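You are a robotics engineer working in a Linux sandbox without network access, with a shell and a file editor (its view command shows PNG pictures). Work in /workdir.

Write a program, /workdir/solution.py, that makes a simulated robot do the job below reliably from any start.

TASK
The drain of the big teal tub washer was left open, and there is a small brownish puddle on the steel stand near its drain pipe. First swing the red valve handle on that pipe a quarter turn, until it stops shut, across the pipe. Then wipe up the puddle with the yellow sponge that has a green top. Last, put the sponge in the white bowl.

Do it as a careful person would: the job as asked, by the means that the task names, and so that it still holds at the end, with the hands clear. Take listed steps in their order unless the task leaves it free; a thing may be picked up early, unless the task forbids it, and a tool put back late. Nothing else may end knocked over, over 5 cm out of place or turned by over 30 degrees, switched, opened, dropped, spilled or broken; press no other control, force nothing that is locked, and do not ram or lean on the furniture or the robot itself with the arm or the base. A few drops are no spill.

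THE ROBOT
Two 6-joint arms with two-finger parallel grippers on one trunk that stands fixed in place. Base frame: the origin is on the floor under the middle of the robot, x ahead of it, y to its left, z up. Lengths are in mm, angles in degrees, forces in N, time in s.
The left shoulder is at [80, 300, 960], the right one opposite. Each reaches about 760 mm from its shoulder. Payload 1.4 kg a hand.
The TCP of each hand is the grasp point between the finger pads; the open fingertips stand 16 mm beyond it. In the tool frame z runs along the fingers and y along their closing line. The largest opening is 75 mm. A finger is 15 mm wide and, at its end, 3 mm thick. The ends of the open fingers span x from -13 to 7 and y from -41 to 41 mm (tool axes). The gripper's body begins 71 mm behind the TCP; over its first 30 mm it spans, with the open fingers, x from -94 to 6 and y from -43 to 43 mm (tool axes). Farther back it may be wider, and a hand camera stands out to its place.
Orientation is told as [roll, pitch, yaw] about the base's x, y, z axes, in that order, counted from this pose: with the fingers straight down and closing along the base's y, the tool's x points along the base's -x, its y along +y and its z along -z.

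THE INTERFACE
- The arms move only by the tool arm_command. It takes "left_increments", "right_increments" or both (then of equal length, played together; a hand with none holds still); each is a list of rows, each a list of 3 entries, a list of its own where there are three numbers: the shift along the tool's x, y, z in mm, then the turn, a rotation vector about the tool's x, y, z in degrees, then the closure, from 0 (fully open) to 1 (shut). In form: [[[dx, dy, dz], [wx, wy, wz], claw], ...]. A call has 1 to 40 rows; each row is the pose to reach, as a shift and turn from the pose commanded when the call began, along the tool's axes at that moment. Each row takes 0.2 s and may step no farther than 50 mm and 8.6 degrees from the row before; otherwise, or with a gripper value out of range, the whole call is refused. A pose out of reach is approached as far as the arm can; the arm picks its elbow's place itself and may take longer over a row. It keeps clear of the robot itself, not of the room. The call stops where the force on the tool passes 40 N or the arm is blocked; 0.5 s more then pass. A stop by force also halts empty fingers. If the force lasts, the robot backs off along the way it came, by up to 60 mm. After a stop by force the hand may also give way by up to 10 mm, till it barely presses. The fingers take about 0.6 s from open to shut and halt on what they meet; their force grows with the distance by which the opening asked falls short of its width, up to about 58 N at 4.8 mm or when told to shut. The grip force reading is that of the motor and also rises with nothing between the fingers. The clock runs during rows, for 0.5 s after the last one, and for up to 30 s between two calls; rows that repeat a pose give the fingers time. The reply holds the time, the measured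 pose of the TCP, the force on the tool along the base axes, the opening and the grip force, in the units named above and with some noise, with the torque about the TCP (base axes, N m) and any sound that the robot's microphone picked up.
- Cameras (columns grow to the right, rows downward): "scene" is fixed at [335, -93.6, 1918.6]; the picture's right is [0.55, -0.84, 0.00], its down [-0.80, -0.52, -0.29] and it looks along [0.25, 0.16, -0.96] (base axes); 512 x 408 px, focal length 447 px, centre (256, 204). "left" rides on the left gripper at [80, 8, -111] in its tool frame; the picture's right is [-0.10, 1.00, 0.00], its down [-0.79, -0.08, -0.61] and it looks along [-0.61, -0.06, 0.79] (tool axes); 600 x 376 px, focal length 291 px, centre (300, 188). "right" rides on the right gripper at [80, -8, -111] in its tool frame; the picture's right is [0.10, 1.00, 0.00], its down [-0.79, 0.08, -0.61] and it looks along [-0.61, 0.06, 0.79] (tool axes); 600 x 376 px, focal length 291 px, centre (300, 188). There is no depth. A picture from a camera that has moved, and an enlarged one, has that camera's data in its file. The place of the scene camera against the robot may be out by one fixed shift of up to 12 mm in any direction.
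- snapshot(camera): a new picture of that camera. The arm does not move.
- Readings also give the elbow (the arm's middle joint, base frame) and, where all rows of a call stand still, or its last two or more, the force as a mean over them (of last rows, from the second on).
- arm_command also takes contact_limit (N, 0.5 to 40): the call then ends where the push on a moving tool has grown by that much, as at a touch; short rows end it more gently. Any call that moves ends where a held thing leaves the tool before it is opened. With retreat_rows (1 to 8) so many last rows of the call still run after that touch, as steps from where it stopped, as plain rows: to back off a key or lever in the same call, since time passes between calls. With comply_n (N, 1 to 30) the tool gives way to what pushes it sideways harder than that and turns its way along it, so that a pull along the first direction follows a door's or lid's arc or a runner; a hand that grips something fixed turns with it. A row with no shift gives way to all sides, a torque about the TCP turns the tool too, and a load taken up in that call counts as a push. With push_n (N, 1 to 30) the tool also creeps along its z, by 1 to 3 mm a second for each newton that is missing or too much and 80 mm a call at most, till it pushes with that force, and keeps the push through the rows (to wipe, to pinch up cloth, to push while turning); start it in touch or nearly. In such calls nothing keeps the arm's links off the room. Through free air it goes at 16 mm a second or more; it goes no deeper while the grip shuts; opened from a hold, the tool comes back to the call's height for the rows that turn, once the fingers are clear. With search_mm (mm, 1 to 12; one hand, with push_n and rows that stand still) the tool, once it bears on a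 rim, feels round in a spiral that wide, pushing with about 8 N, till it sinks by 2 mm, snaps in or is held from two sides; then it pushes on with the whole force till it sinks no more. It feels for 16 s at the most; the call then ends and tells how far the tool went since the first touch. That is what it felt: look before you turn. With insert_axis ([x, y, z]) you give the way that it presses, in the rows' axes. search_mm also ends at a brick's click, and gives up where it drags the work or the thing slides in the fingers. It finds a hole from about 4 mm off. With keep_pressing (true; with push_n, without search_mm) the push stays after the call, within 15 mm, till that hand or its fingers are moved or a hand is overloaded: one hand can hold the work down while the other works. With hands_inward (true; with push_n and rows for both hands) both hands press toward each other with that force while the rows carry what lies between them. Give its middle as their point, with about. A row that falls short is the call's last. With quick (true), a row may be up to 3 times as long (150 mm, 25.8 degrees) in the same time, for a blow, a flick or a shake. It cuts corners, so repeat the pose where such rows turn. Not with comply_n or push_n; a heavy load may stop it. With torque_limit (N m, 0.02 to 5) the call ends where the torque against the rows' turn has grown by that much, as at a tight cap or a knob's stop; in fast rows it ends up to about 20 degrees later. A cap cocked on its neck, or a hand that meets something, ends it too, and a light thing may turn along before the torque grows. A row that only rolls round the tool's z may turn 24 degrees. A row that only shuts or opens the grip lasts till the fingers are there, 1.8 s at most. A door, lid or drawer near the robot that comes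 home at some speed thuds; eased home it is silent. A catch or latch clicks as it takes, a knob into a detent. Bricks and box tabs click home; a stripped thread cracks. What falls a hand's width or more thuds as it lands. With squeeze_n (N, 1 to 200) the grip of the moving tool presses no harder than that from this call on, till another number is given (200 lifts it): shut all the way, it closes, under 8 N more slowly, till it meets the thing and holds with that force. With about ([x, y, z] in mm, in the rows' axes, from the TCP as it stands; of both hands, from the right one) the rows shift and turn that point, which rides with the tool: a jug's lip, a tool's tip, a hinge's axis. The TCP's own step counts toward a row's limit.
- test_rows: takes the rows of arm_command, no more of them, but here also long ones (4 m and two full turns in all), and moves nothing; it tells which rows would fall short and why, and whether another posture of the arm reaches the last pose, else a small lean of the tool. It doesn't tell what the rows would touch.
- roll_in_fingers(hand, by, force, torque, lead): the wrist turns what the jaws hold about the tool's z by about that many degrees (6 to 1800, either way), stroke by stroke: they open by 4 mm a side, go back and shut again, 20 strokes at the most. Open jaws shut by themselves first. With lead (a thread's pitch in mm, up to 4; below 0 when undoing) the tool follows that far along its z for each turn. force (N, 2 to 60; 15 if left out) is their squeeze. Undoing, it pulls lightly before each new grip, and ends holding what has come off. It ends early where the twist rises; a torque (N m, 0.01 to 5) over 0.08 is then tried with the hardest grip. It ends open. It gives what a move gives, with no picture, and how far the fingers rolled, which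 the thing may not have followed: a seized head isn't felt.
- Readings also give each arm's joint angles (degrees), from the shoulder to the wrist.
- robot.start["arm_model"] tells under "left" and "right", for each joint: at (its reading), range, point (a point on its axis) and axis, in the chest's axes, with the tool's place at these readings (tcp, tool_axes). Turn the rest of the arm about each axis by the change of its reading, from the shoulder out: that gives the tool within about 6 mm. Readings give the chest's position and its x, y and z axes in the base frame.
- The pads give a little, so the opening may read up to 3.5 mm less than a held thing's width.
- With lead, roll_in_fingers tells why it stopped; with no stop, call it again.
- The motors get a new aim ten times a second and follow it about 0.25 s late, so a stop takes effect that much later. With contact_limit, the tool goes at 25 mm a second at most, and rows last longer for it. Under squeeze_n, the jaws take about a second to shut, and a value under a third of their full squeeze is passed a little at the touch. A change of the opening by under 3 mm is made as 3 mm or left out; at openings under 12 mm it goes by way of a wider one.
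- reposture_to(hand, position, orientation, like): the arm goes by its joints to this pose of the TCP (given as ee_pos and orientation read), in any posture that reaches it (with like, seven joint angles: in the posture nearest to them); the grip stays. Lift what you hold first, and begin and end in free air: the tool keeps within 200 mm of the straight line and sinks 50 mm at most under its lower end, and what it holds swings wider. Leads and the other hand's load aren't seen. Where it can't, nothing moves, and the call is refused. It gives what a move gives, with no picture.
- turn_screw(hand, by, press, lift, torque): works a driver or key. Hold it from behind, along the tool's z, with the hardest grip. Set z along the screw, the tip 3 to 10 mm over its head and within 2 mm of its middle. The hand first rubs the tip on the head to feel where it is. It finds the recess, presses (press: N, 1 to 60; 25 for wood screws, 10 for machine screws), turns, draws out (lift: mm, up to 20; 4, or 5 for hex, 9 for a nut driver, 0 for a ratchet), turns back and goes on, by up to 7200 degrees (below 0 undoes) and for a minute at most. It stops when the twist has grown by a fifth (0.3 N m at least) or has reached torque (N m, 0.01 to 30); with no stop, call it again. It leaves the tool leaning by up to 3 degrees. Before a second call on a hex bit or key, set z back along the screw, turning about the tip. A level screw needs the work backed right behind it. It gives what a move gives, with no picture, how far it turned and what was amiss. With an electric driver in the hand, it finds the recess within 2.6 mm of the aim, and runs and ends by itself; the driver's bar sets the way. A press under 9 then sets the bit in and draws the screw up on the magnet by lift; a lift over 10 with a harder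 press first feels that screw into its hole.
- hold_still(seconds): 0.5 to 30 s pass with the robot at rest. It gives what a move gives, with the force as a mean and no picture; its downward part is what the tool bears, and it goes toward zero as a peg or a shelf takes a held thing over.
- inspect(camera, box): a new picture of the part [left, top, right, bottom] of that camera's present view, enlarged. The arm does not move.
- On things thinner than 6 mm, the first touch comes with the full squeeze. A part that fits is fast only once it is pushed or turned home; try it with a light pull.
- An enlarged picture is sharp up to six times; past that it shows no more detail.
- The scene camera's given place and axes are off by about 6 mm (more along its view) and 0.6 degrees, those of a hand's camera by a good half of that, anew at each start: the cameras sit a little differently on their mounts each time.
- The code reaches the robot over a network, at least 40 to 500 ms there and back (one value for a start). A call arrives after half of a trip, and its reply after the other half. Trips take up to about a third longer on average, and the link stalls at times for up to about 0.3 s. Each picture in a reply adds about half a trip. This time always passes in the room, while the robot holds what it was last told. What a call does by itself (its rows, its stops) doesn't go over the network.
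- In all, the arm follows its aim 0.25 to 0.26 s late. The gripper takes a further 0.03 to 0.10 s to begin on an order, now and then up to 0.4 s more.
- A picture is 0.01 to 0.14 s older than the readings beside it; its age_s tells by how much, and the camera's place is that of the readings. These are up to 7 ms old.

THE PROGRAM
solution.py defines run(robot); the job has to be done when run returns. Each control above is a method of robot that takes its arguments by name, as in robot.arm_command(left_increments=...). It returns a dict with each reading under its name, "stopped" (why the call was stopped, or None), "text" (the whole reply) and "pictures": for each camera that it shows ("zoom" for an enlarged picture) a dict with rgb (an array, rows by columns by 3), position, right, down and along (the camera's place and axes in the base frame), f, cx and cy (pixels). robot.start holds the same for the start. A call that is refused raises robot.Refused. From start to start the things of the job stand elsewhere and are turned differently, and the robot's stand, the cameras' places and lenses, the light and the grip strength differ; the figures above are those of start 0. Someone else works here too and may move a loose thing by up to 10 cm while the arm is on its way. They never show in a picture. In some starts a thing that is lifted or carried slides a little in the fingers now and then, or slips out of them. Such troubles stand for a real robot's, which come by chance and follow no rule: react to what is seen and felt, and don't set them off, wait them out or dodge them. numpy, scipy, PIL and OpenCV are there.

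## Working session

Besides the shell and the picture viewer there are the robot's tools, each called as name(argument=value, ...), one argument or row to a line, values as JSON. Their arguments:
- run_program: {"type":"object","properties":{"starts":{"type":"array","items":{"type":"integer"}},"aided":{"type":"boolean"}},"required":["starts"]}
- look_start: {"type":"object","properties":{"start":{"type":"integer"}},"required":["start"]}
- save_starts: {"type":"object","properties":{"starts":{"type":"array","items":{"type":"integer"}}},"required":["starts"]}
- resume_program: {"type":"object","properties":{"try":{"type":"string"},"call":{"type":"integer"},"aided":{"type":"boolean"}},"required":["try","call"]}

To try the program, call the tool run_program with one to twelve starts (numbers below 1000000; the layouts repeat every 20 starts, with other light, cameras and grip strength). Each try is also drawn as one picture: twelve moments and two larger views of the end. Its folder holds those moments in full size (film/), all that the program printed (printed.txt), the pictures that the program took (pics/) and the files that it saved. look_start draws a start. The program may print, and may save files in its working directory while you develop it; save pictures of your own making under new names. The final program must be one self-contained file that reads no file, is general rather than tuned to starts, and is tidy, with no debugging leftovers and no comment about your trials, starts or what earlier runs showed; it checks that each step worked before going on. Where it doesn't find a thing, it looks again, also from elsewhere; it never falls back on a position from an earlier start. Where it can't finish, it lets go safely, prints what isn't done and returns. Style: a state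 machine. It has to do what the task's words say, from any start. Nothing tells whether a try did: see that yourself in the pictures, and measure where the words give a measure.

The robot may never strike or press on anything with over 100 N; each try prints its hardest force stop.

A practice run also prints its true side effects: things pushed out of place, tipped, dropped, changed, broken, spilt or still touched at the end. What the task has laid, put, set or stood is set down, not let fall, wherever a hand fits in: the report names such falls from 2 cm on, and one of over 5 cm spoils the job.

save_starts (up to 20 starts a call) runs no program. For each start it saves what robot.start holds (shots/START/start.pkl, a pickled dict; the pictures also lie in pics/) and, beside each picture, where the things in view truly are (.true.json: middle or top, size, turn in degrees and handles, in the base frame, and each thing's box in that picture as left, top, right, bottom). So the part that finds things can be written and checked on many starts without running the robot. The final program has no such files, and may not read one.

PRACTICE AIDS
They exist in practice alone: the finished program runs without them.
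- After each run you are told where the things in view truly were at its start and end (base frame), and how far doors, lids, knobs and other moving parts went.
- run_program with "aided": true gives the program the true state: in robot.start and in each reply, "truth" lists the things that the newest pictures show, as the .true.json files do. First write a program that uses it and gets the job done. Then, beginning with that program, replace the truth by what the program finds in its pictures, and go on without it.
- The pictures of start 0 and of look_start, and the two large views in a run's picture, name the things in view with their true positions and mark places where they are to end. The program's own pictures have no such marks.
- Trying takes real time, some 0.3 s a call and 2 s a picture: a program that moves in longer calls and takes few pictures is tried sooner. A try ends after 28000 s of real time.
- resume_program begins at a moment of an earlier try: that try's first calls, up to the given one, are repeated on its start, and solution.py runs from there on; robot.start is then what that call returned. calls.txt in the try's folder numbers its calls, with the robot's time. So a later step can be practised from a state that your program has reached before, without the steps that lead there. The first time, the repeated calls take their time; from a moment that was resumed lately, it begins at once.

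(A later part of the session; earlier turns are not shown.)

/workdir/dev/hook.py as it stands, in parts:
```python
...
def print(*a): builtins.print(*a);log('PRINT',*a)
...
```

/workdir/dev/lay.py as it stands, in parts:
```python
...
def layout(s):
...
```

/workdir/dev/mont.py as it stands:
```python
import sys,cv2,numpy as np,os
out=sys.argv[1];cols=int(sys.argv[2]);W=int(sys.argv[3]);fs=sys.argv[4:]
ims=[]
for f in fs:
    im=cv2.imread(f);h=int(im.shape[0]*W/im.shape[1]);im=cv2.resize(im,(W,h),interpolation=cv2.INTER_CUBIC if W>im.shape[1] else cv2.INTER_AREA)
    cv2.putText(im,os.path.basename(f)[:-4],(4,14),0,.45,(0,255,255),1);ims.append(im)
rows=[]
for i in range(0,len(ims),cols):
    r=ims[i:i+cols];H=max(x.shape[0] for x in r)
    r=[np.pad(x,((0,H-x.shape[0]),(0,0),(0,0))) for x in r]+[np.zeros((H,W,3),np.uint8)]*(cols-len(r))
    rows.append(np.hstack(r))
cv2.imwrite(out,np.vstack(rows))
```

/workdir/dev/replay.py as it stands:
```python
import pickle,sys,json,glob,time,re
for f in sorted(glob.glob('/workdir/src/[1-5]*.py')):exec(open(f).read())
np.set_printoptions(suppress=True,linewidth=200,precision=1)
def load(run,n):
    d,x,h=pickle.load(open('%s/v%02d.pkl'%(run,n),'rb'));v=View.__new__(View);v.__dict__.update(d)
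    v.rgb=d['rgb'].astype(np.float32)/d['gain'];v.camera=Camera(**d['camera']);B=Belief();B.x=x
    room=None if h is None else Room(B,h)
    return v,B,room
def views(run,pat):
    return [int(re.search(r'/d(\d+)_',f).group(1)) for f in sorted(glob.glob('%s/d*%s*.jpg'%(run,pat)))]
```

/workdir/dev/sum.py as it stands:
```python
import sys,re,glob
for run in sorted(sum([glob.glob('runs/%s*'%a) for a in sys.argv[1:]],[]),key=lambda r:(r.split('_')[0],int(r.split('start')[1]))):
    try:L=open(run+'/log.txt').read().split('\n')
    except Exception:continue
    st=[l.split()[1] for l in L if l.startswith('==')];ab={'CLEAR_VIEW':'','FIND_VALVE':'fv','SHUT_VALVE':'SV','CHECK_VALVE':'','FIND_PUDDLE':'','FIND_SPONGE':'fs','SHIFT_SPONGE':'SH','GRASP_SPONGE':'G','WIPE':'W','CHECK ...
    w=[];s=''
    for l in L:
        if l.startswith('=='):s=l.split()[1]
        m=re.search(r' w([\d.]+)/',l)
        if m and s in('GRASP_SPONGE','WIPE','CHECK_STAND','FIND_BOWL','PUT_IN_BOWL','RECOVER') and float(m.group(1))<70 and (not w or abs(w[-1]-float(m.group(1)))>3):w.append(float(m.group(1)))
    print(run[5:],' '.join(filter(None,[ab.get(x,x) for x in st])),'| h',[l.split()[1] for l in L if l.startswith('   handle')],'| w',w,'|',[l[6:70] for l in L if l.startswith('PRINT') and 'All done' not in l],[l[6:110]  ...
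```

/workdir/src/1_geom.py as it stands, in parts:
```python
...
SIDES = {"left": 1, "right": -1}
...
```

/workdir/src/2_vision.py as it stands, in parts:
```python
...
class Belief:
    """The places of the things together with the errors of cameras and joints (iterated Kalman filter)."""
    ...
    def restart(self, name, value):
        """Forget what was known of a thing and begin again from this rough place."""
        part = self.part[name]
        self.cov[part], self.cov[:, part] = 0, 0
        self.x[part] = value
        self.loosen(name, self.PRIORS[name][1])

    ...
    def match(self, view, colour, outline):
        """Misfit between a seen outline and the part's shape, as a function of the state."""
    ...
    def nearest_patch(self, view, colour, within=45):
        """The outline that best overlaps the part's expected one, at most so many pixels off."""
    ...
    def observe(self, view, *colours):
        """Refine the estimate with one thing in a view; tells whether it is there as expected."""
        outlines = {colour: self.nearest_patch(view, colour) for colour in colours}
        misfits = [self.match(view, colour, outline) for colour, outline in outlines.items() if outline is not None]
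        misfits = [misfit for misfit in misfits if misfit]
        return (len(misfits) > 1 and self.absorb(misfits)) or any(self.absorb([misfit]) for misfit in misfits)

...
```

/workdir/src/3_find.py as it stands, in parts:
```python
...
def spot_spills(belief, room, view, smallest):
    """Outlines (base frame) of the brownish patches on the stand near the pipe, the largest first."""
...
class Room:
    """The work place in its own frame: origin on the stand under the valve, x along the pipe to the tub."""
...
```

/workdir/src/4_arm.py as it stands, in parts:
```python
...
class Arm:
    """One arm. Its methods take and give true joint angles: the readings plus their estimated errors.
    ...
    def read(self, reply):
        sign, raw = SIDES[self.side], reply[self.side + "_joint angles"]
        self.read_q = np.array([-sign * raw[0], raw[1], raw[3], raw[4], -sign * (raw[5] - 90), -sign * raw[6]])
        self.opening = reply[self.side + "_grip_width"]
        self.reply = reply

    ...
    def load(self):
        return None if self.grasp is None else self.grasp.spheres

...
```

run_program(
  starts=[0,1,3,4,5,9,17,12],
  aided=true,
)

```text
start 0: the program ran to its end; ended at 142 s after 92 calls; force stops 0; side effects: none; picture: runs/013_start0/film.png
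truly, at the start (base frame, mm): washer drain valve middle [673.0, -180.0, 919.0], turned to 90.0 degrees (shut 0.0, open 90.0); sponge middle [529.0, 144.0, 878.0]; enamel bowl middle [687.0, 308.0, 890.0], turned -119.0 degrees; steel beaker middle [590.0, 500.0, 912.0], turned -180.0 degrees; steel beaker middle [590.0, 630.0, 912.0], turned -90.0 degrees; blue flannel middle [633.0, -672.0, 865.0], its own corners [[533.0, -568.0, 865.0], [527.0, -765.0, 865.0], [726.0, -772.0, 865.0], [731.0, -575.0, 865.0]], 100% lying open
truly, at the end (base frame, mm): washer drain valve middle [660.0, -193.0, 919.0], turned to 0.0 degrees (shut 0.0, open 90.0); sponge middle [689.0, 305.0, 894.0]; enamel bowl middle [690.0, 308.0, 890.0], turned -118.0 degrees; steel beaker middle [590.0, 500.0, 912.0], turned -180.0 degrees; steel beaker middle [590.0, 630.0, 912.0], turned -90.0 degrees; blue flannel middle [633.0, -672.0, 865.0], its own corners [[533.0, -568.0, 865.0], [527.0, -765.0, 865.0], [726.0, -772.0, 865.0], [731.0, -575.0, 865.0]], 100% lying open
truly, parts that move: washer drain valve turns from 0 (shut) to 90 (open) degrees: 90 at the start, -0 to 90 on the way, 0 at the end; steriliser door turns from 0 (shut) to 105 (open) degrees: 0 at the start, 0 to 0 on the way, 0 at the end; washer lid turns from 0 (shut) to 92 (open) degrees: -0 at the start, -0 to -0 on the way, -0 at the end; steriliser key slides from 0 (shut) to 3 (open) mm: -0 at the start, -0 to -0 on the way, -0 at the end; backflush valve turns from 0 (shut) to 90 (open) degrees: -0 at the start, -0 to -0 on the way, -0 at the end; filter pump slides from 0 (shut) to 60 (open) mm: -0 at the start, -0 to -0 on the way, -0 at the end
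All done.

start 1: the program ran to its end; ended at 180 s after 101 calls; force stops 0; side effects: none; picture: runs/013_start1/film.png
truly, at the start (base frame, mm): washer drain valve middle [455.0, -568.0, 919.0], turned to 90.0 degrees (shut 0.0, open 90.0); sponge middle [583.0, -314.0, 878.0]; enamel bowl middle [797.0, -261.0, 890.0], turned 105.0 degrees; washer lid middle [514.0, -797.0, 1139.0], turned to -0.0 degrees (shut 0.0, open 92.0)
truly, at the end (base frame, mm): washer drain valve middle [436.0, -568.0, 919.0], turned to 0.0 degrees (shut 0.0, open 90.0); sponge middle [795.0, -265.0, 895.0]; enamel bowl middle [796.0, -262.0, 890.0], turned 106.0 degrees; washer lid middle [514.0, -797.0, 1139.0], turned to -0.0 degrees (shut 0.0, open 92.0)
truly, parts that move: washer drain valve turns from 0 (shut) to 90 (open) degrees: 90 at the start, -0 to 90 on the way, 0 at the end; washer lid turns from 0 (shut) to 92 (open) degrees: -0 at the start, -0 to -0 on the way, -0 at the end; steriliser door turns from 0 (shut) to 105 (open) degrees: 0 at the start, 0 to 0 on the way, 0 at the end; steriliser key slides from 0 (shut) to 3 (open) mm: -0 at the start, -0 to -0 on the way, -0 at the end; backflush valve turns from 0 (shut) to 90 (open) degrees: -0 at the start, -0 to -0 on the way, -0 at the end; filter pump slides from 0 (shut) to 60 (open) mm: -0 at the start, -0 to -0 on the way, -0 at the end
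All done.

start 3: the program ran to its end; ended at 258 s after 190 calls; force stops 1, the hardest at 40 N; side effects: none; picture: runs/013_start3/film.png
truly, at the start (base frame, mm): washer drain valve middle [723.0, -180.0, 919.0], turned to 90.0 degrees (shut 0.0, open 90.0); sponge middle [628.0, 84.0, 878.0]; enamel bowl middle [810.0, 204.0, 890.0], turned -89.0 degrees; steel beaker middle [640.0, 500.0, 912.0], turned -180.0 degrees; steel beaker middle [640.0, 630.0, 912.0], turned -90.0 degrees
truly, at the end (base frame, mm): washer drain valve middle [710.0, -193.0, 919.0], turned to -0.0 degrees (shut 0.0, open 90.0); sponge middle [813.0, 203.0, 895.0]; enamel bowl middle [810.0, 204.0, 890.0], turned -89.0 degrees; steel beaker middle [640.0, 500.0, 912.0], turned -180.0 degrees; steel beaker middle [640.0, 630.0, 912.0], turned -90.0 degrees
truly, parts that move: washer drain valve turns from 0 (shut) to 90 (open) degrees: 90 at the start, -0 to 90 on the way, -0 at the end; washer lid turns from 0 (shut) to 92 (open) degrees: -0 at the start, -0 to -0 on the way, -0 at the end; washer crank turns from 0 (shut) to 360 (open) degrees: 0 at the start, 0 to 0 on the way, 0 at the end; steriliser door turns from 0 (shut) to 105 (open) degrees: 0 at the start, 0 to 0 on the way, -0 at the end; steriliser key slides from 0 (shut) to 3 (open) mm: -0 at the start, -0 to -0 on the way, -0 at the end; backflush valve turns from 0 (shut) to 90 (open) degrees: -0 at the start, -0 to -0 on the way, -0 at the end; filter pump slides from 0 (shut) to 60 (open) mm: -0 at the start, -0 to -0 on the way, -0 at the end
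CHECK_VALVE: the valve handle is not where it should be
SHUT_VALVE: stopped in row 4 (right hand): the held thing left the tool; the commanded pose is now the measured one
SHUT_VALVE: stopped in row 4 (right hand): the arm was blocked (hand on something outside); the commanded pose is now the measured one
All done.

start 4: the program ran to its end; ended at 201 s after 133 calls; force stops 0; side effects: sponge was let fall 2 cm into its place; picture: runs/013_start4/film.png
truly, at the start (base frame, mm): washer drain valve middle [723.0, -80.0, 919.0], turned to 90.0 degrees (shut 0.0, open 90.0); sponge middle [584.0, 156.0, 878.0]; enamel bowl middle [790.0, 362.0, 890.0], turned 169.0 degrees; steel beaker middle [640.0, 600.0, 912.0], turned -180.0 degrees; blue flannel middle [683.0, -572.0, 865.0], its own corners [[583.0, -468.0, 865.0], [577.0, -665.0, 865.0], [776.0, -672.0, 865.0], [781.0, -475.0, 865.0]], 100% lying open
truly, at the end (base frame, mm): washer drain valve middle [710.0, -93.0, 919.0], turned to -0.0 degrees (shut 0.0, open 90.0); sponge middle [791.0, 361.0, 894.0]; enamel bowl middle [790.0, 362.0, 890.0], turned 169.0 degrees; steel beaker middle [640.0, 600.0, 912.0], turned -180.0 degrees; blue flannel middle [683.0, -572.0, 865.0], its own corners [[583.0, -468.0, 865.0], [577.0, -665.0, 865.0], [776.0, -672.0, 865.0], [781.0, -475.0, 865.0]], 100% lying open
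truly, parts that move: washer drain valve turns from 0 (shut) to 90 (open) degrees: 90 at the start, -0 to 90 on the way, -0 at the end; washer lid turns from 0 (shut) to 92 (open) degrees: -0 at the start, -0 to -0 on the way, -0 at the end; washer crank turns from 0 (shut) to 360 (open) degrees: 0 at the start, 0 to 0 on the way, 0 at the end; steriliser door turns from 0 (shut) to 105 (open) degrees: 0 at the start, 0 to 0 on the way, 0 at the end; steriliser key slides from 0 (shut) to 3 (open) mm: -0 at the start, -0 to -0 on the way, -0 at the end; backflush valve turns from 0 (shut) to 90 (open) degrees: -0 at the start, -0 to -0 on the way, -0 at the end; filter pump slides from 0 (shut) to 60 (open) mm: -0 at the start, -0 to -0 on the way, -0 at the end
All done.

start 5: the program ran to its end; ended at 171 s after 106 calls; force stops 0; side effects: none; picture: runs/013_start5/film.png
truly, at the start (base frame, mm): washer drain valve middle [723.0, -130.0, 919.0], turned to 90.0 degrees (shut 0.0, open 90.0); sponge middle [788.0, 101.0, 878.0]; enamel bowl middle [635.0, 188.0, 890.0], turned 104.0 degrees; steel beaker middle [640.0, 550.0, 912.0], turned -180.0 degrees; blue flannel middle [683.0, -622.0, 865.0], its own corners [[583.0, -518.0, 865.0], [577.0, -715.0, 865.0], [776.0, -722.0, 865.0], [781.0, -525.0, 865.0]], 100% lying open
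truly, at the end (base frame, mm): washer drain valve middle [710.0, -143.0, 919.0], turned to -0.0 degrees (shut 0.0, open 90.0); sponge middle [630.0, 187.0, 896.0]; enamel bowl middle [635.0, 188.0, 890.0], turned 104.0 degrees; steel beaker middle [640.0, 550.0, 912.0], turned -180.0 degrees
truly, parts that move: washer drain valve turns from 0 (shut) to 90 (open) degrees: 90 at the start, -0 to 90 on the way, -0 at the end; washer lid turns from 0 (shut) to 92 (open) degrees: -0 at the start, -0 to -0 on the way, -0 at the end; washer crank turns from 0 (shut) to 360 (open) degrees: 0 at the start, 0 to 0 on the way, 0 at the end; steriliser door turns from 0 (shut) to 105 (open) degrees: 0 at the start, 0 to 0 on the way, 0 at the end
All done.

start 9: the program ran to its end; ended at 185 s after 101 calls; force stops 0; side effects: none; picture: runs/013_start9/film.png
truly, at the start (base frame, mm): washer drain valve middle [623.0, -130.0, 919.0], turned to 90.0 degrees (shut 0.0, open 90.0); sponge middle [680.0, 110.0, 878.0]; enamel bowl middle [628.0, 364.0, 890.0], turned 162.0 degrees; steel beaker middle [540.0, 550.0, 912.0], turned -180.0 degrees; blue flannel middle [583.0, -622.0, 865.0], its own corners [[483.0, -518.0, 865.0], [477.0, -715.0, 865.0], [676.0, -722.0, 865.0], [681.0, -525.0, 865.0]], 100% lying open; steriliser door middle [784.0, 295.0, 987.0], turned to 0.0 degrees (shut 0.0, open 105.0); steel beaker middle [540.0, 680.0, 912.0], turned -90.0 degrees; washing tablet middle [780.0, 100.0, 869.0], turned -90.0 degrees
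truly, at the end (base frame, mm): washer drain valve middle [610.0, -143.0, 919.0], turned to -0.0 degrees (shut 0.0, open 90.0); sponge middle [623.0, 361.0, 896.0]; enamel bowl middle [628.0, 364.0, 890.0], turned 162.0 degrees; steel beaker middle [540.0, 550.0, 912.0], turned -180.0 degrees; blue flannel middle [583.0, -622.0, 865.0], its own corners [[483.0, -518.0, 865.0], [477.0, -715.0, 865.0], [676.0, -722.0, 865.0], [681.0, -525.0, 865.0]], 100% lying open; steel beaker middle [540.0, 680.0, 912.0], turned -90.0 degrees
truly, parts that move: washer drain valve turns from 0 (shut) to 90 (open) degrees: 90 at the start, -0 to 90 on the way, -0 at the end; steriliser door turns from 0 (shut) to 105 (open) degrees: 0 at the start, 0 to 0 on the way, 0 at the end; washer lid turns from 0 (shut) to 92 (open) degrees: -0 at the start, -0 to -0 on the way, -0 at the end; washer crank turns from 0 (shut) to 360 (open) degrees: 0 at the start, 0 to 0 on the way, 0 at the end; steriliser key slides from 0 (shut) to 3 (open) mm: -0 at the start, -0 to -0 on the way, -0 at the end; backflush valve turns from 0 (shut) to 90 (open) degrees: -0 at the start, -0 to -0 on the way, -0 at the end; filter pump slides from 0 (shut) to 60 (open) mm: -0 at the start, -0 to -0 on the way, -0 at the end
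All done.

start 17: the program ran to its end; ended at 120 s after 91 calls; force stops 0; side effects: none; picture: runs/013_start17/film.png
truly, at the start (base frame, mm): washer drain valve middle [723.0, -180.0, 919.0], turned to 90.0 degrees (shut 0.0, open 90.0); sponge middle [730.0, 104.0, 878.0]; enamel bowl middle [622.0, 243.0, 890.0], turned 161.0 degrees; steel beaker middle [640.0, 500.0, 912.0], turned -180.0 degrees
truly, at the end (base frame, mm): washer drain valve middle [710.0, -193.0, 919.0], turned to -0.0 degrees (shut 0.0, open 90.0); sponge middle [616.0, 243.0, 898.0]; enamel bowl middle [622.0, 243.0, 890.0], turned 161.0 degrees; steel beaker middle [640.0, 500.0, 912.0], turned -180.0 degrees
truly, parts that move: washer drain valve turns from 0 (shut) to 90 (open) degrees: 90 at the start, -0 to 90 on the way, -0 at the end; washer lid turns from 0 (shut) to 92 (open) degrees: -0 at the start, -0 to -0 on the way, -0 at the end; washer crank turns from 0 (shut) to 360 (open) degrees: 0 at the start, 0 to 0 on the way, 0 at the end; steriliser door turns from 0 (shut) to 105 (open) degrees: 0 at the start, 0 to 0 on the way, 0 at the end; steriliser key slides from 0 (shut) to 3 (open) mm: -0 at the start, -0 to -0 on the way, -0 at the end
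All done.

start 12: the program ran to its end; ended at 116 s after 80 calls; force stops 0; side effects: none; picture: runs/013_start12/film.png
truly, at the start (base frame, mm): washer drain valve middle [532.0, 349.0, 919.0], turned to 90.0 degrees (shut 0.0, open 90.0); sponge middle [330.0, 522.0, 878.0]; enamel bowl middle [203.0, 641.0, 890.0], turned -174.0 degrees; steel beaker middle [-7.0, 771.0, 912.0], turned -135.0 degrees; steriliser door middle [346.0, 763.0, 987.0], turned to 0.0 degrees (shut 0.0, open 105.0); washing tablet middle [481.0, 622.0, 869.0], turned -45.0 degrees; steriliser key middle [424.0, 764.0, 1134.0], slid to -0.0 (shut 0.0, open 3.0); washing tablet middle [523.0, 665.0, 869.0], turned -45.0 degrees; steel beaker middle [-99.0, 863.0, 912.0], turned -45.0 degrees
truly, at the end (base frame, mm): washer drain valve middle [532.0, 330.0, 919.0], turned to -0.0 degrees (shut 0.0, open 90.0); sponge middle [207.0, 639.0, 895.0]; enamel bowl middle [203.0, 642.0, 890.0], turned -174.0 degrees; washing tablet middle [481.0, 622.0, 869.0], turned -45.0 degrees; washing tablet middle [523.0, 665.0, 869.0], turned -45.0 degrees; steriliser door middle [346.0, 763.0, 987.0], turned to 0.0 degrees (shut 0.0, open 105.0)
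truly, parts that move: washer drain valve turns from 0 (shut) to 90 (open) degrees: 90 at the start, -0 to 90 on the way, -0 at the end; steriliser door turns from 0 (shut) to 105 (open) degrees: 0 at the start, 0 to 0 on the way, 0 at the end; steriliser key slides from 0 (shut) to 3 (open) mm: -0 at the start, -0 to -0 on the way, -0 at the end; washer lid turns from 0 (shut) to 92 (open) degrees: -0 at the start, -0 to -0 on the way, -0 at the end; washer crank turns from 0 (shut) to 360 (open) degrees: 0 at the start, 0 to 0 on the way, 0 at the end; backflush valve turns from 0 (shut) to 90 (open) degrees: -0 at the start, -0 to -0 on the way, -0 at the end; filter pump slides from 0 (shut) to 60 (open) mm: -0 at the start, -0 to -0 on the way, -0 at the end
All done.
```

```bash
cd /workdir && python dev/sum.py 013; sed -n '/== SHUT_VALVE/,/== FIND_PUD/p' runs/013_start3/log.txt | grep -v 'pic \|obs .*\(green\|brown\)\|bowl\|spills' | cut -c1-150 | head -90
```

```text
013_start0 fv SV fs G W P cb | h ['-90.7'] | w [32.8] | [] ['right stopped in row 2 (right hand): the arm was blocked (hand on something outside); the commanded pose']
013_start1 fv SV fs G W P P P cb | h ['-89.8'] | w [37.6] | [] []
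013_start3 fv SV REC fv SV REC fv SV REC fv SV fs G W P cb | h ['-95.3'] | w [32.2, 46.2, 30.1] | ['CHECK_VALVE: the valve handle is not where it should be', 'SHUT_VALVE: stopped in row 4 (right hand): the held thing left t', 'SHUT_VALVE: stopped in row 4 (right hand): the arm was blocked ('] ['right stopped in row 4 (right hand): the held thing left the tool; the commanded pose is now the measure', 'right stopped in row 1 (right hand): the force on the tool passed its limit at 40 N (the readings are fr', 'right stopped in row 4 (right hand): the arm was blocked (hand on something outside); the commanded pose']
013_start4 fv SV SV fs SH fs G W P P P cb | h ['-82.8', '-91.6'] | w [34.4] | [] []
013_start5 fv SV fs SH fs G W P cb | h ['-92.1'] | w [33.0] | [] []
013_start9 fv SV fs SH fs G W P cb | h ['-90.1'] | w [34.6] | [] []
013_start12 fv SV fs G W P cb | h ['-89.0'] | w [36.1] | [] []
013_start17 fv SV fs G W P cb | h ['-91.8'] | w [33.1] | [] []
== SHUT_VALVE t 19.2
   plan_swing 0.9s 
   r t22 [ 626.  -174.1  947.2] h7 t38 miss [ 2.7 -0.2 -1.5] F [3. 1. 3.] w36.0/0 v 90.0 pos -178
   r t25 [ 732.1 -167.8  944.6] h-0 t64 miss [ 0.4  1.9 -1.2] F [-2.  0.  2.] w36.0/0 v 90.0 pos 14
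   obs 10 red False [ 2.1 39.1] [ 725.5 -170.1   -0.3] top 863.7
   plan_swing 1.0s 
   r t27 [ 735.1 -167.8  940.9] h-0 t64 miss [-0.1  1.9 -1.2] F [-10.  -2.  -1.] w36.0/0 v 90.0 pos 10
   r t28 [ 755.7 -167.3  944.2] h-0 t66 miss [ 2.5  2.6 18.9] F [-15.  -1.   0.] w36.0/0 v 90.0 pos 5
   r t29 [ 756.  -168.2  931.6] h-0 t65 miss [2.8 1.6 6.4] F [14.  4.  5.] w36.0/0 v 90.0 pos 3
   r t30 [ 754.  -169.8  930.6] h-0 t66 miss [ 0.8 -0.   5.3] F [4. 2. 4.] w36.0/0 v 90.0 pos -0
   r t31 [ 752.9 -168.8  929.6] h-0 t66 miss [-0.3  1.   4.3] F [10.  2.  3.] w36.0/0 v 90.0 pos 2
   r t32 [ 752.2 -170.   929.6] h0 t66 miss [-1.  -0.2  4.3] F [3. 1. 1.] w12.9/0 v 90.0 pos -0
   r t34 [ 753.5 -204.3  928.3] h-11 t64 miss [  2.3 -23.9   2.8] F [8. 4. 3.] w12.6/0 v 90.0 pos -50
   r t37 [ 745.8 -213.5  929.9] h-19 t61 miss [  2.6 -22.2   4.2] F [9. 2. 2.] w12.6/0 v 90.0 pos -64
   r t38 [ 732.4 -212.8  931.2] h-26 t57 miss [  1.5 -15.6   5.3] F [10.  0.  3.] w12.6/0 v 90.0 pos -80
   r t40 [ 700.4 -198.6  896.9] h-33 t49 miss [-19.7  -1.2 -29.2] F [-1. -1.  1.] w12.9/0 v 90.0 pos -130
   r t41 [ 693.1 -200.1  887.2] h-35 t46 miss [-26.9  -2.7 -38.9] F [4. 1. 1.] w12.9/0 v 90.0 pos -135
   r t42 [ 689.5 -198.1  880.8] h-35 t46 miss [-30.5  -0.8 -45.3] F [9. 1. 2.] w12.9/0 v 90.0 pos -140
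   r t43 [ 686.9 -197.9  881.5] h-36 t46 miss [-33.1  -0.6 -44.6] F [10.  1.  2.] w12.6/0 v 90.0 pos -142
   r t44 [ 683.7 -197.6  880. ] h-37 t46 miss [-36.3  -0.3 -46.1] F [ 5. -1.  2.] w12.6/0 v 90.0 pos -145
   r t45 [ 678.1 -198.   880.1] h-38 t45 miss [-41.9  -0.6 -46. ] F [9. 2. 5.] w12.6/0 v 90.0 pos -148
   r t46 [ 670.  -197.3  878.9] h-40 t44 miss [-50.    0.  -47.2] F [6. 2. 2.] w12.6/0 v 90.0 pos -152
   r t47 [ 665.2 -197.7  877.3] h-40 t43 miss [-54.8  -0.4 -48.7] F [-5. -3.  2.] w12.6/0 v 90.0 pos -154
   r t50 [ 656.9 -198.1  878.7] h-40 t44 miss [-8.3 -0.4  1.4] F [-14.  -3.   3.] w12.9/0 v 90.0 pos -156
   r t51 [ 666.8 -196.3  886.2] h-38 t46 miss [1.6 1.4 8.8] F [5. 2. 5.] w36.0/0 v 90.0 pos -155
   r t53 [ 649.5 -183.2  914.3] h-39 t46 miss [-0.4 -0.3  1.2] F [7. 2. 2.] w36.0/0 v 90.0 pos -169
   r t54 [ 642.7 -177.2  946.9] h-39 t46 miss [ 1.2 -1.1 -1.6] F [ 2. -1. -2.] w36.0/0 v 90.0 pos -174
   r t56 [ 643.  -177.1  948.5] h-38 t46 miss [ 1.5 -0.9  0. ] F [ 1.  0. -2.] w74.9/0 v 90.0 pos -174
== CHECK_VALVE t 55.5
   r t60 [ 643.7 -186.3  994.8] h11 t50 miss [ 0.9 -0.  -1.6] F [6. 1. 1.] w74.9/0 v 90.0 pos -169
   obs 11 red False [ 1.1 74.9] [ 725.5 -170.1  269.7] top 863.7
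PRINT CHECK_VALVE: the valve handle is not where it should be
== RECOVER t 59.7
   r t61 [ 643.7 -186.3  994.8] h11 t50 miss [ 0.9 -0.  -1.6] F [6. 1. 1.] w74.9/0 sp [628.  84. 878.] -75 top 894.0
   r t63 [ 626.6 -189.6 1051.8] h11 t50 miss [-1.2 -0.5  2.5] F [-4. -0. -3.] w74.9/0 sp [628.  84. 878.] -75 top 894.0
   r t64 [ 626.6 -189.6 1051.8] h11 t50 miss [-1.2 -0.5  2.5] F [-1.  0. -2.] w74.9/0 sp [628.  84. 878.] -75 top 894.0
   r t67 [ 311.5 -414.9 1032.7] h-24 t46 miss [1.1 1.8 6.8] F [ 3. -2.  4.] w74.9/0 sp [628.  84. 878.] -75 top 894.0
== FIND_VALVE t 67.2
   obs 13 red True [0.2 0. ] [ 725.9 -170.2  359.9] top 863.5
   r t72 [ 598.5 -246.8 1079.2] h30 t46 miss [-0.2  0.2  4.8] F [-12.   0.  -7.] w74.9/0 v 90.0 pos -148
   r t76 [ 611.6 -153.4 1022.9] h-9 t50 miss [-0.9 -0.9  0.6] F [ 2. -0.  0.] w74.9/0 v 90.0 pos 173
   r t78 [ 661.7 -183.   985.3] h11 t51 miss [3.4 0.6 1.5] F [-13.  -2.  -4.] w74.9/0 v 90.0 pos -168
   obs 18 red False [  1.1 181.4] [ 726.  -170.5  359.9] top 864.0
   obs 19 red True [ 1.3 14.7] [ 713.3 -166.2  359.5] top 860.9
   obs 20 red False [ 0.6 91. ] [ 713.3 -166.2  359.5] top 860.9
== SHUT_VALVE t 77.8
   plan_swing 0.7s 
   r t80 [ 659.3 -176.6  988.2] h12 t51 miss [3.6 1.  2.2] F [-6.  0. -2.] w36.0/0 v 90.0 pos -169
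   r t82 [ 721.6 -165.   944.8] h-1 t60 miss [1.4 0.9 0.2] F [-7. -1.  0.] w36.0/0 v 90.0 pos 6
   obs 21 red False [ 1.  77.1] [ 713.3 -166.2  359.5] top 860.9
   plan_swing 0.7s 
   r t84 [ 723.2 -166.8  938.7] h-1 t60 miss [-0.4 -0.9 -1.8] F [-6. -0. -1.] w36.0/0 v 90.0 pos -4
   r t86 [ 740.9 -164.   943.7] h-0 t62 miss [-0.   2.1 21.1] F [-18.  -3.   3.] w36.0/1 v 90.0 pos 4
   r t86 [ 738.2 -165.5  927. ] h-0 t60 miss [-2.7  0.6  4.5] F [9. 1. 8.] w36.0/0 v 90.0 pos 1
   r t87 [ 738.7 -165.1  927.7] h-0 t60 miss [-2.2  0.9  5.1] F [-17.  -2.   1.] w36.0/0 v 90.0 pos 2
   r t88 [ 741.  -164.7  928. ] h-0 t60 miss [0.1 1.3 5.4] F [-18.  -2.   3.] w36.0/0 v 90.0 pos 3
   r t90 [ 744.1 -156.8  930.5] h2 t61 miss [3.1 9.3 7.9] F [3. 2. 8.] w15.0/10 v 88.6 pos 16
   r t92 [ 743.  -166.9  936.4] h-5 t60 miss [ 4.1  9.8 13.6] F [-15.   3.  -2.] w15.7/17 v 88.6 pos -2
   !! right stopped in row 4 (right hand): the held thing left the tool; the commanded pose is now the measured one []
   r t93 [ 746.8 -187.9  936.8] h-9 t59 miss [0. 0. 0.] F [-2.  0. -0.] w12.2/0 v 88.5 pos -33
PRINT SHUT_VALVE: stopped in row 4 (right hand): the held thing left the tool; the commanded pose is now the measured one
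== RECOVER t 93.4
   r t96 [ 749.  -185.1  939.9] h-9 t60 miss [2.2 2.8 3.1] F [2. 1. 0.] w32.2/0 sp [628.  84. 878.] -75 top 894.0
   r t97 [ 729.2 -186.2  987.9] h-9 t59 miss [-0.5 -0.9  1. ] F [ 1. -1. -1.] w32.2/0 sp [628.  84. 878.] -75 top 894.0
   r t99 [ 728.2 -185.5  986. ] h-9 t59 miss [-1.5 -0.2 -0.8] F [5. 1. 1.] w74.9/0 sp [628.  84. 878.] -75 top 894.0
   r t102 [ 307.7 -410.9 1031.9] h-25 t44 miss [-2.7  5.9  6. ] F [ 2. -2.  4.] w74.9/0 sp [628.  84. 878.] -75 top 894.0
== FIND_VALVE t 102.5
   obs 23 red True [0.3 0.1] [ 713.7 -166.6  358.2] top 860.7
   r t107 [ 591.6 -245.6 1074.5] h31 t45 miss [ 4.3 -1.1  3. ] F [-12.   0.  -9.] w74.9/0 v 88.5 pos -146
   r t111 [ 610.9 -151.  1030.1] h-8 t45 miss [1.9 0.2 1. ] F [-12.  -6.  -5.] w74.9/0 v 88.5 pos 172
   r t113 [ 652.5 -179.4  982.6] h11 t45 miss [ 0.9  0.2 -4. ] F [-6. -1. -3.] w74.9/0 v 88.5 pos -167
   obs 28 red False [  0.8 159.3] [ 713.9 -166.8  358.2] top 861.0
   obs 29 red True [0.9 4.3] [ 708.5 -164.7  357.9] top 860.1
   obs 30 red True [ 0.4 11.5] [ 700.9 -163.9  358.1] top 861.9
== SHUT_VALVE t 113.0
   plan_swing 0.8s 
   r t116 [ 653.7 -183.3  983.3] h13 t45 miss [2.9 1.  0.2] F [ 2. -0.  1.] w35.7/0 v 88.5 pos -155
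   r t118 [ 708.2 -164.3  947.3] h-2 t56 miss [-0.5 -0.5  0.1] F [ 1. -0.  2.] w35.7/0 v 88.5 pos -3
   obs 31 red True [ 1.1 36.3] [ 701.7 -165.9  358. ] top 859.9
   plan_swing 0.7s 
   r t120 [ 714.2 -163.8  941.7] h-2 t56 miss [1.5 2.1 0.9] F [-17.  -5.  -4.] w35.7/0 v 88.5 pos 9
   r t121 [ 730.6 -165.4  928.7] h-2 t57 miss [1.3 1.2 7.1] F [-17.  -3.  -3.] w35.7/0 v 88.5 pos 2
   r t122 [ 725.2 -167.5  902.8] h-2 t54 miss [ -4.1  -0.9 -18.9] F [16.  4. -0.] w35.7/0 v 88.5 pos -3
   !! right stopped in row 1 (right hand): the force on the tool passed its limit at 40 N (the readings are from after the stop); the commanded pose i
   r t123 [ 723.  -166.7  896. ] h-2 t53 miss [0. 0. 0.] F [15.  2. -1.] w35.7/0 v 88.5 pos -1
   r t130 [ 718.1 -166.7  891.1] h-3 t52 miss [-4.8 -0.  -5. ] F [-30.  -5.  -6.] w21.0/42 v 74.3 pos -2
   r t133 [ 718.5 -175.6  894.9] h-7 t51 miss [ -8.4   1.4 -27. ] F [18. 10. -0.] w24.1/51 v 66.8 pos -28
   r t135 [ 712.5 -176.   895.6] h-5 t49 miss [ -6.2  11.7 -26.5] F [22.  2. -6.] w30.4/51 v 57.9 pos -40
   r t137 [ 710.2 -177.4  897.8] h-9 t49 miss [  3.9  15.8 -24.5] F [18. -2. -9.] w36.4/51 v 49.4 pos -51
   !! right stopped in row 4 (right hand): the arm was blocked (hand on something outside); the commanded pose is now the measured one []
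```

```bash
cd /workdir && sed -n '1,/== SHUT_VALVE/p' runs/013_start3/log.txt | grep 'obs' | cut -c1-150; python dev/mont.py /tmp/m.jpg 3 520 runs/013_start3/d0[789]* runs/013_start3/d1[01]* runs/013_start3/d02*; cat > dev/t_fric.py <<'EOF'
import pickle,glob,sys,numpy as np
for f in sorted(glob.glob('src/[1-4]*.py')):exec(open(f).read())
np.set_printoptions(suppress=True,linewidth=200,precision=2)
for run in sorted(glob.glob('runs/%s*'%sys.argv[1])):
    D=pickle.load(open(run+'/moves.pkl','rb'))
    for side in SIDES:
        d=[m for m in D if m[0]==side and m[2] and not np.any(m[8]) and m[1] in('clear_view','find_valve','find_sponge','check_valve','find_puddle','check_stand','find_bowl','check_bowl','put_in_bowl','grasp_sponge')]
        if len(d)<5:continue
        lag=np.array([m[3]-m[4] for m in d]);lead=np.array([m[6] for m in d])/Arm.FRICTION;out=[]
        for j in range(6):
            p=lag[lead[:,j]>.99,j];n=lag[lead[:,j]<-.99,j]
            out.append('%5.2f(%.2f) %5.2f(%.2f)'%(np.median(p) if len(p) else 0,np.std(p) if len(p) else 0,np.median(n) if len(n) else 0,np.std(n) if len(n) else 0))
        print(run[9:].ljust(8),side[0],' | '.join(out))
EOF
python dev/t_fric.py 013
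```

```text
   obs 2 red True [0.2 0.6] [ 709.3 -168.     0. ] top 859.1
   obs 4 green True [0.3 0.2] [631.5  95.  104.4] top 860.5
   obs 6 brown True [0.1 0. ] [681.7 -31. ] top 860.5
   obs 7 brown True [ 0.5 25.5] [699.  -25.6] top 865.1
   obs 7 red True [0.4 3.6] [ 719.7 -170.3   -0.1] top 865.3
   obs 8 brown True [ 1.2 20. ] [696.8 -32.4] top 863.7
   obs 8 red False [ 0.9 50.2] [ 725.5 -170.1   -0.3] top 863.7
   obs 9 brown False [ 1.  78.4] [696.8 -32.4] top 863.7
   obs 9 red False [ 1.6 54.6] [ 725.5 -170.1   -0.3] top 863.7
start0   l  0.36(0.13)  0.10(0.11) |  0.77(0.35) -0.87(0.42) |  0.44(0.57) -0.38(0.66) | -0.03(0.42) -0.47(0.37) |  0.22(0.17) -0.08(0.38) |  0.25(0.13)  0.02(0.25)
start0   r  0.22(0.12) -0.20(0.16) |  0.39(0.12) -0.44(0.28) |  0.29(0.36) -0.44(0.31) |  0.31(0.04) -0.65(0.35) | -0.09(0.18) -0.22(0.12) |  0.07(0.10) -0.22(0.02)
start1   r  0.10(0.16) -0.16(0.12) |  0.49(0.63) -0.47(0.54) |  0.29(0.79)  0.14(1.11) |  0.02(0.64) -0.52(0.65) |  0.12(0.17) -0.14(0.22) |  0.12(0.16) -0.12(0.28)
start12  l  0.15(0.13) -0.29(0.13) |  0.40(0.19) -0.37(0.20) |  0.53(0.16) -0.36(0.18) |  0.18(0.21) -0.37(0.31) |  0.25(0.12) -0.40(0.30) |  0.09(0.20) -0.32(0.15)
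start17  l  0.27(0.20) -0.20(0.06) |  0.74(0.34) -0.94(0.38) |  0.18(0.51) -0.90(0.74) |  0.37(0.52) -0.37(0.54) |  0.31(0.18) -0.01(0.31) |  0.23(0.21) -0.18(0.16)
start17  r  0.16(0.01) -0.22(0.25) |  1.16(0.08) -0.79(0.15) |  0.41(0.09) -0.67(0.46) |  0.58(0.45)  0.02(0.36) |  0.17(0.26) -0.35(0.13) |  0.34(0.12) -0.25(0.16)
start3   l  0.00(0.31) -0.09(0.12) |  1.25(0.60) -0.48(0.44) | -1.84(0.98) -1.19(1.37) |  0.96(0.88)  0.65(0.51) | -0.10(0.35) -0.53(0.14) |  0.22(0.19) -0.25(0.22)
start3   r  0.30(0.10) -0.23(0.10) |  0.81(0.67) -0.61(0.50) |  0.54(0.29) -0.79(1.13) |  0.34(1.09) -0.05(0.50) |  0.43(0.11) -0.41(0.47) |  0.42(0.08) -0.38(0.18)
start4   l  0.12(0.21) -0.02(0.11) |  0.88(0.42) -0.94(0.30) |  0.09(0.56) -0.66(0.72) |  0.17(0.41)  0.43(0.41) |  0.31(0.27) -0.04(0.22) |  0.26(0.17)  0.06(0.15)
start4   r  0.15(0.11) -0.40(0.22) |  0.63(0.04) -0.58(0.28) |  0.65(0.15) -0.28(0.44) |  0.24(0.42) -0.32(0.12) |  0.63(0.00) -0.33(0.07) |  0.01(0.19) -0.27(0.09)
start5   l  0.06(0.22) -0.18(0.13) |  0.81(0.48) -1.05(0.60) |  0.24(0.54) -0.03(0.87) |  0.24(0.48) -0.05(0.50) |  0.13(0.23) -0.17(0.21) |  0.27(0.17) -0.23(0.08)
start5   r  0.29(0.04) -0.03(0.12) |  0.59(0.59) -0.38(0.33) |  0.47(0.16) -0.95(0.94) |  0.48(0.60) -0.31(0.45) |  0.37(0.52) -0.20(0.15) |  0.29(0.27) -0.27(0.13)
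start9   l  0.18(0.17) -0.07(0.04) |  0.75(0.21) -0.67(0.19) |  0.44(0.31) -0.51(0.28) |  0.30(0.21) -0.28(0.18) |  0.21(0.17) -0.17(0.32) |  0.10(0.22) -0.18(0.19)
start9   r  0.12(0.08) -0.20(0.08) |  0.91(0.36) -0.55(0.10) |  0.50(0.15) -0.77(0.35) |  0.47(0.19) -0.32(0.27) |  0.37(0.00) -0.12(0.27) |  0.37(0.05) -0.19(0.23)
```

View /tmp/m.jpg

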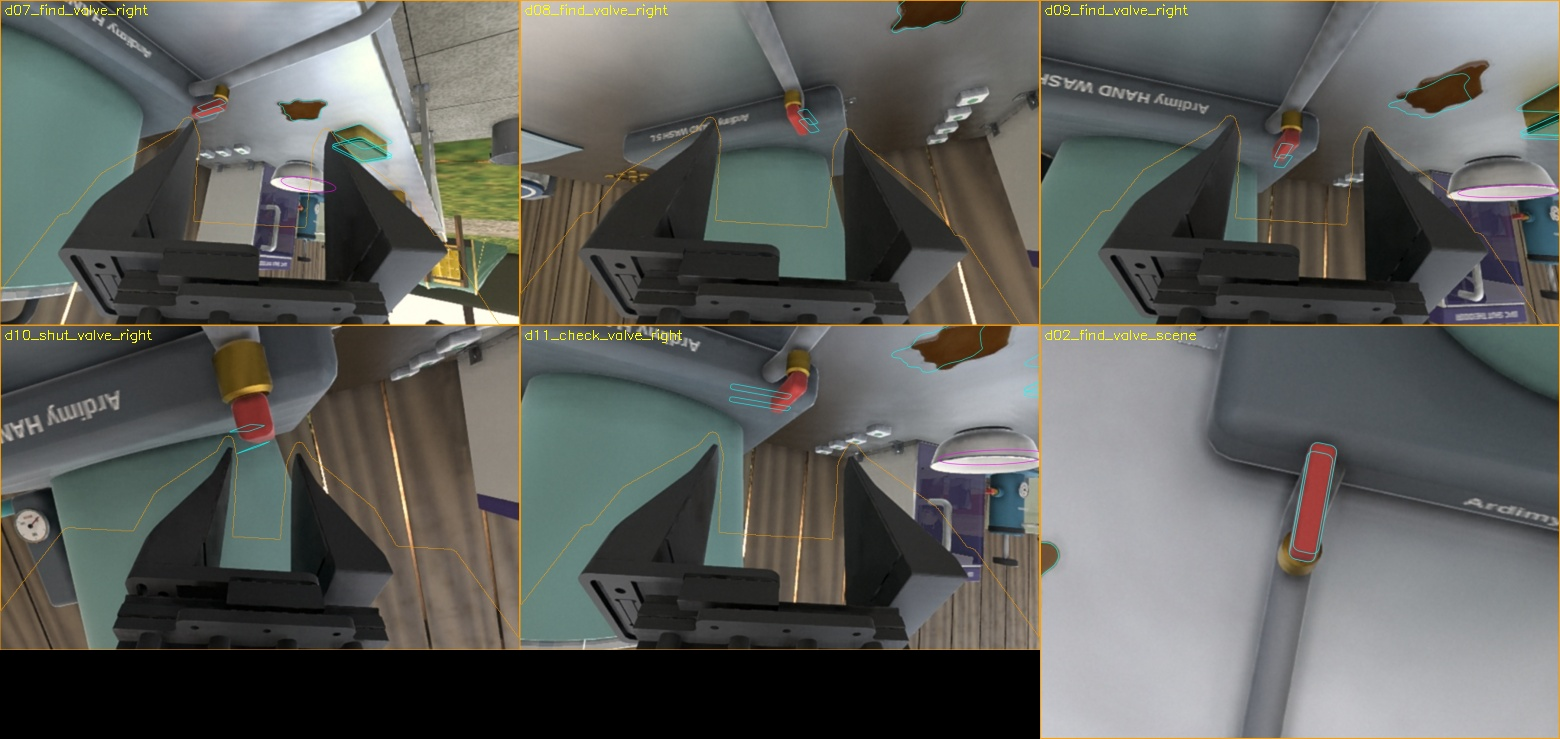

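```bash
cd /workdir && head -30 runs/013_start3/calls.txt | cut -c1-110; ls runs/013_start3/pics | head -30; cat runs/013_start3/pics/*right.json | head -c 900; grep -n 'obs' runs/012_start3/log.txt | head -12 | cut -c1-120
```

```text
1 0.8 s reposture_to
2 2.1 s arm_command
3 4.3 s arm_command
4 5.0 s reposture_to
5 6.4 s arm_command
6 8.6 s arm_command
7 8.6 s snapshot
8 8.8 s inspect
9 8.9 s snapshot
10 9.0 s inspect
11 9.9 s inspect
12 10.0 s inspect
13 13.4 s arm_command
14 13.5 s snapshot
15 16.9 s arm_command
16 17.0 s snapshot
17 19.2 s arm_command
18 19.2 s snapshot
19 22.3 s arm_command
20 24.7 s arm_command
21 24.8 s snapshot
22 27.0 s arm_command
23 28.4 s arm_command
24 29.2 s arm_command
25 29.9 s arm_command
26 30.7 s arm_command
27 32.0 s arm_command
28 34.4 s arm_command
29 37.0 s arm_command
30 38.5 s arm_command
000_left.json
000_left.png
000_right.json
000_right.png
000_scene.json
000_scene.png
008_scene.json
008_scene.png
009_zoom.json
009_zoom.png
010_scene.json
010_scene.png
011_zoom.json
011_zoom.png
012_zoom.json
012_zoom.png
013_zoom.json
013_zoom.png
015_right.json
015_right.png
018_right.json
018_right.png
020_right.json
020_right.png
024_right.json
024_right.png
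055_right.json
055_right.png
061_scene.json
061_scene.png
{"position": [316.9, -309.4, 997.6], "right": [-0.0976, 0.9952, -0.0083], "down": [0.7777, 0.0814, 0.6232], "along": [0.621, 0.0543, -0.782], "f": 290.7, "cx": 300.0, "cy": 188.0, "age_s": 0.023}{"position": [490.9, -343.2, 1098.5], "right": [-0.7262, 0.614, -0.3094], "down": [-0.1219, 0.328, 0.9368], "along": [0.6766, 0.718, -0.1634], "f": 290.7, "cx": 300.0, "cy": 188.0, "age_s": 0.036}{"position": [479.3, -111.7, 1057.1], "right": [0.3138, 0.9306, 0.1883], "down": [0.0587, -0.2169, 0.9744], "along": [0.9477, -0.2946, -0.1227], "f": 290.7, "cx": 300.0, "cy": 188.0, "age_s": 0.044}{"position": [519.8, -215.3, 1012.5], "right": [-0.2635, 0.9619, -0.0737], "down": [0.0783, 0.0975, 0.9921], "along": [0.9615, 0.2558, -0.101], "f": 290.7, "cx": 300.0, "cy": 188.0, "age_s": 0.034}{"position": [619.6, -158.3, 961.2], "right": [0.0609, 0.949, 0.3096], "down": [-0.3424, -0.2714, 0.8995], "along"9:   obs 2 red True [0.2 0.6] [ 709.2 -168.     0. ] top 859.1
12:   obs 4 green True [0.3 0.3] [630.4  95.2 104.4] top 860.9
18:   obs 6 brown True [0.1 0. ] [680.6 -31. ] top 860.9
25:   obs 7 brown True [ 0.4 23.1] [697.8 -26.6] top 865.3
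26:   obs 7 red True [0.3 1.9] [ 721.9 -168.4   -0.1] top 865.1
27:   obs 8 brown True [0.9 6.4] [695.3 -30.4] top 863.9
28:   obs 8 red True [ 0.7 40.1] [ 693.2 -167.2   -0.9] top 857.6
29:   obs 9 brown True [ 0.7 14.6] [651.6 -29.5] top 861.3
30:   obs 9 red True [ 0.8 23.3] [ 676.  -167.7   -0.6] top 863.5
36:   obs 10 red False [ 0.4 62.1] [ 676.  -167.7   -0.6] top 863.5
57:   obs 11 brown True [0.7 0.4] [647.9 -30.6] top 863.5
58:   obs 11 red True [0.2 0.3] [ 676.1 -167.9  266. ] top 863.1
```

```bash
cd /workdir && cat > dev/t_batch.py <<'EOF'
exec(open('dev/replay.py').read())
exec(open('dev/lay.py').read().split('def truth')[1].join(['def truth','']).split("if __name__")[0])
from scipy.optimize import least_squares
np.set_printoptions(precision=1)
def collect(run,side,upto=99):
    s=int(run.split('start')[1])%20;T,room,_,b=layout(s)
    ns=views(run,'');V={n:load(run,n) for n in ns if n<=upto}
    # scene error and puddle from the first scene pictures
    B=Belief();B.x[:]=T.x;B.cov[B.part['valve'],B.part['valve']]=np.eye(3)*.1;B.cov[B.part['sponge'],B.part['sponge']]=np.diag([.3,.3,2]);B.cov[B.part['top'],B.part['top']]=.01
    room=Room(B,room.heading);B.observe(V[2][0],'red');B.observe(V[4][0],'green')
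    v=V[6][0];sp=spot_spills(B,room,v,200)[0];B.restart('puddle',sp.mean(0)[:2]);B.shapes['brown']=(sp-sp.mean(0))[::8]
    out=[]
    for n,(v,Bv,rv) in V.items():
        if v.source!=side:continue
        Bv.shapes=B.shapes;out.append((n,v,Bv))
    return B,out
if __name__=='__main__':
    run=sys.argv[1];side=sys.argv[2];B,out=collect(run,side,int(sys.argv[3]));print('scene',B['scene'],'puddle',B['puddle'])
    M=[]
    B.x[B.part[side+' mount']]=out[0][2][side+' mount'];print('mount',B[side+' mount'])
    for n,v,Bv in out:
        for c in('red','brown','green'):
            o=Bv.nearest_patch(v,c,60)
            if o is not None:
                m=B.match(v,c,o)
                if m:M.append((n,c,m,v))
    p=B.part[side];pm=B.part[side+' mount'];m0=B.x[pm].copy()
    def res(z,split=False):
        x=B.x.copy();x[p]=z[:6];x[pm]=m0+z[6:12];r=[m(x) for _,_,m,_ in M]
        return r if split else np.r_[np.concatenate(r),z[:6]/4,z[6:9]/3,z[9:12]/.4]
    z=least_squares(res,np.zeros(12),loss='soft_l1').x;print(z)
    for (n,c,m,v),r in zip(M,res(z,True)):print(n,c,len(r),'%.1f'%abs(r).mean(),v.q)
EOF
python dev/t_batch.py runs/013_start3 right 30
```

```text
scene [-2.1 -3.2  9.6 -0.5 -0.2  0.3] puddle [679.5 -42.6]
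mount [-4.9 -3.1 -0.6 -0.4 -0.1  0. ]
[  1.8  11.5 -20.5  20.7   6.3   0.2 -13.3 -22.1  21.1  -7.6   4.4   0.2]
7 red 18 3.4 [  2.6  30.6  53.1  54.5 -19.8 -41. ]
7 brown 24 6.9 [  2.6  30.6  53.1  54.5 -19.8 -41. ]
7 green 14 5.4 [  2.6  30.6  53.1  54.5 -19.8 -41. ]
8 red 24 1.6 [17.7 39.  48.7 49.2 18.2 39.1]
8 brown 12 1.8 [17.7 39.  48.7 49.2 18.2 39.1]
9 red 24 5.5 [11.4 46.6 45.9 41.   0.1 -0.2]
9 brown 24 3.5 [11.4 46.6 45.9 41.   0.1 -0.2]
10 red 24 2.1 [10.  52.9 52.7  2.4  7.3 26.9]
11 red 24 1.2 [ 9.2 38.  56.9 26.7 -3.4 -4.5]
11 brown 15 2.3 [ 9.2 38.  56.9 26.7 -3.4 -4.5]
18 red 24 11.1 [  0.8  33.4  42.2  53.1 -23.  -45.1]
18 brown 24 4.3 [  0.8  33.4  42.2  53.1 -23.  -45.1]
18 green 14 2.7 [  0.8  33.4  42.2  53.1 -23.  -45.1]
19 red 24 5.5 [16.3 33.  58.5 33.3 16.8 33.8]
20 red 24 1.2 [ 9.2 42.6 51.8 26.4 -3.4 -4.3]
20 brown 15 2.5 [ 9.2 42.6 51.8 26.4 -3.4 -4.3]
21 red 24 1.8 [10.1 53.  50.1  8.6  8.  25.6]
28 red 24 6.2 [  0.4  32.   45.7  51.9 -23.  -45.1]
28 brown 24 1.7 [  0.4  32.   45.7  51.9 -23.  -45.1]
28 green 14 0.8 [  0.4  32.   45.7  51.9 -23.  -45.1]
29 red 24 0.6 [15.4 38.9 45.1 44.9 15.  35. ]
30 red 24 3.0 [ 9.2 47.4 41.2 37.7 -3.2 -4.2]
30 brown 24 2.3 [ 9.2 47.4 41.2 37.7 -3.2 -4.2]
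```

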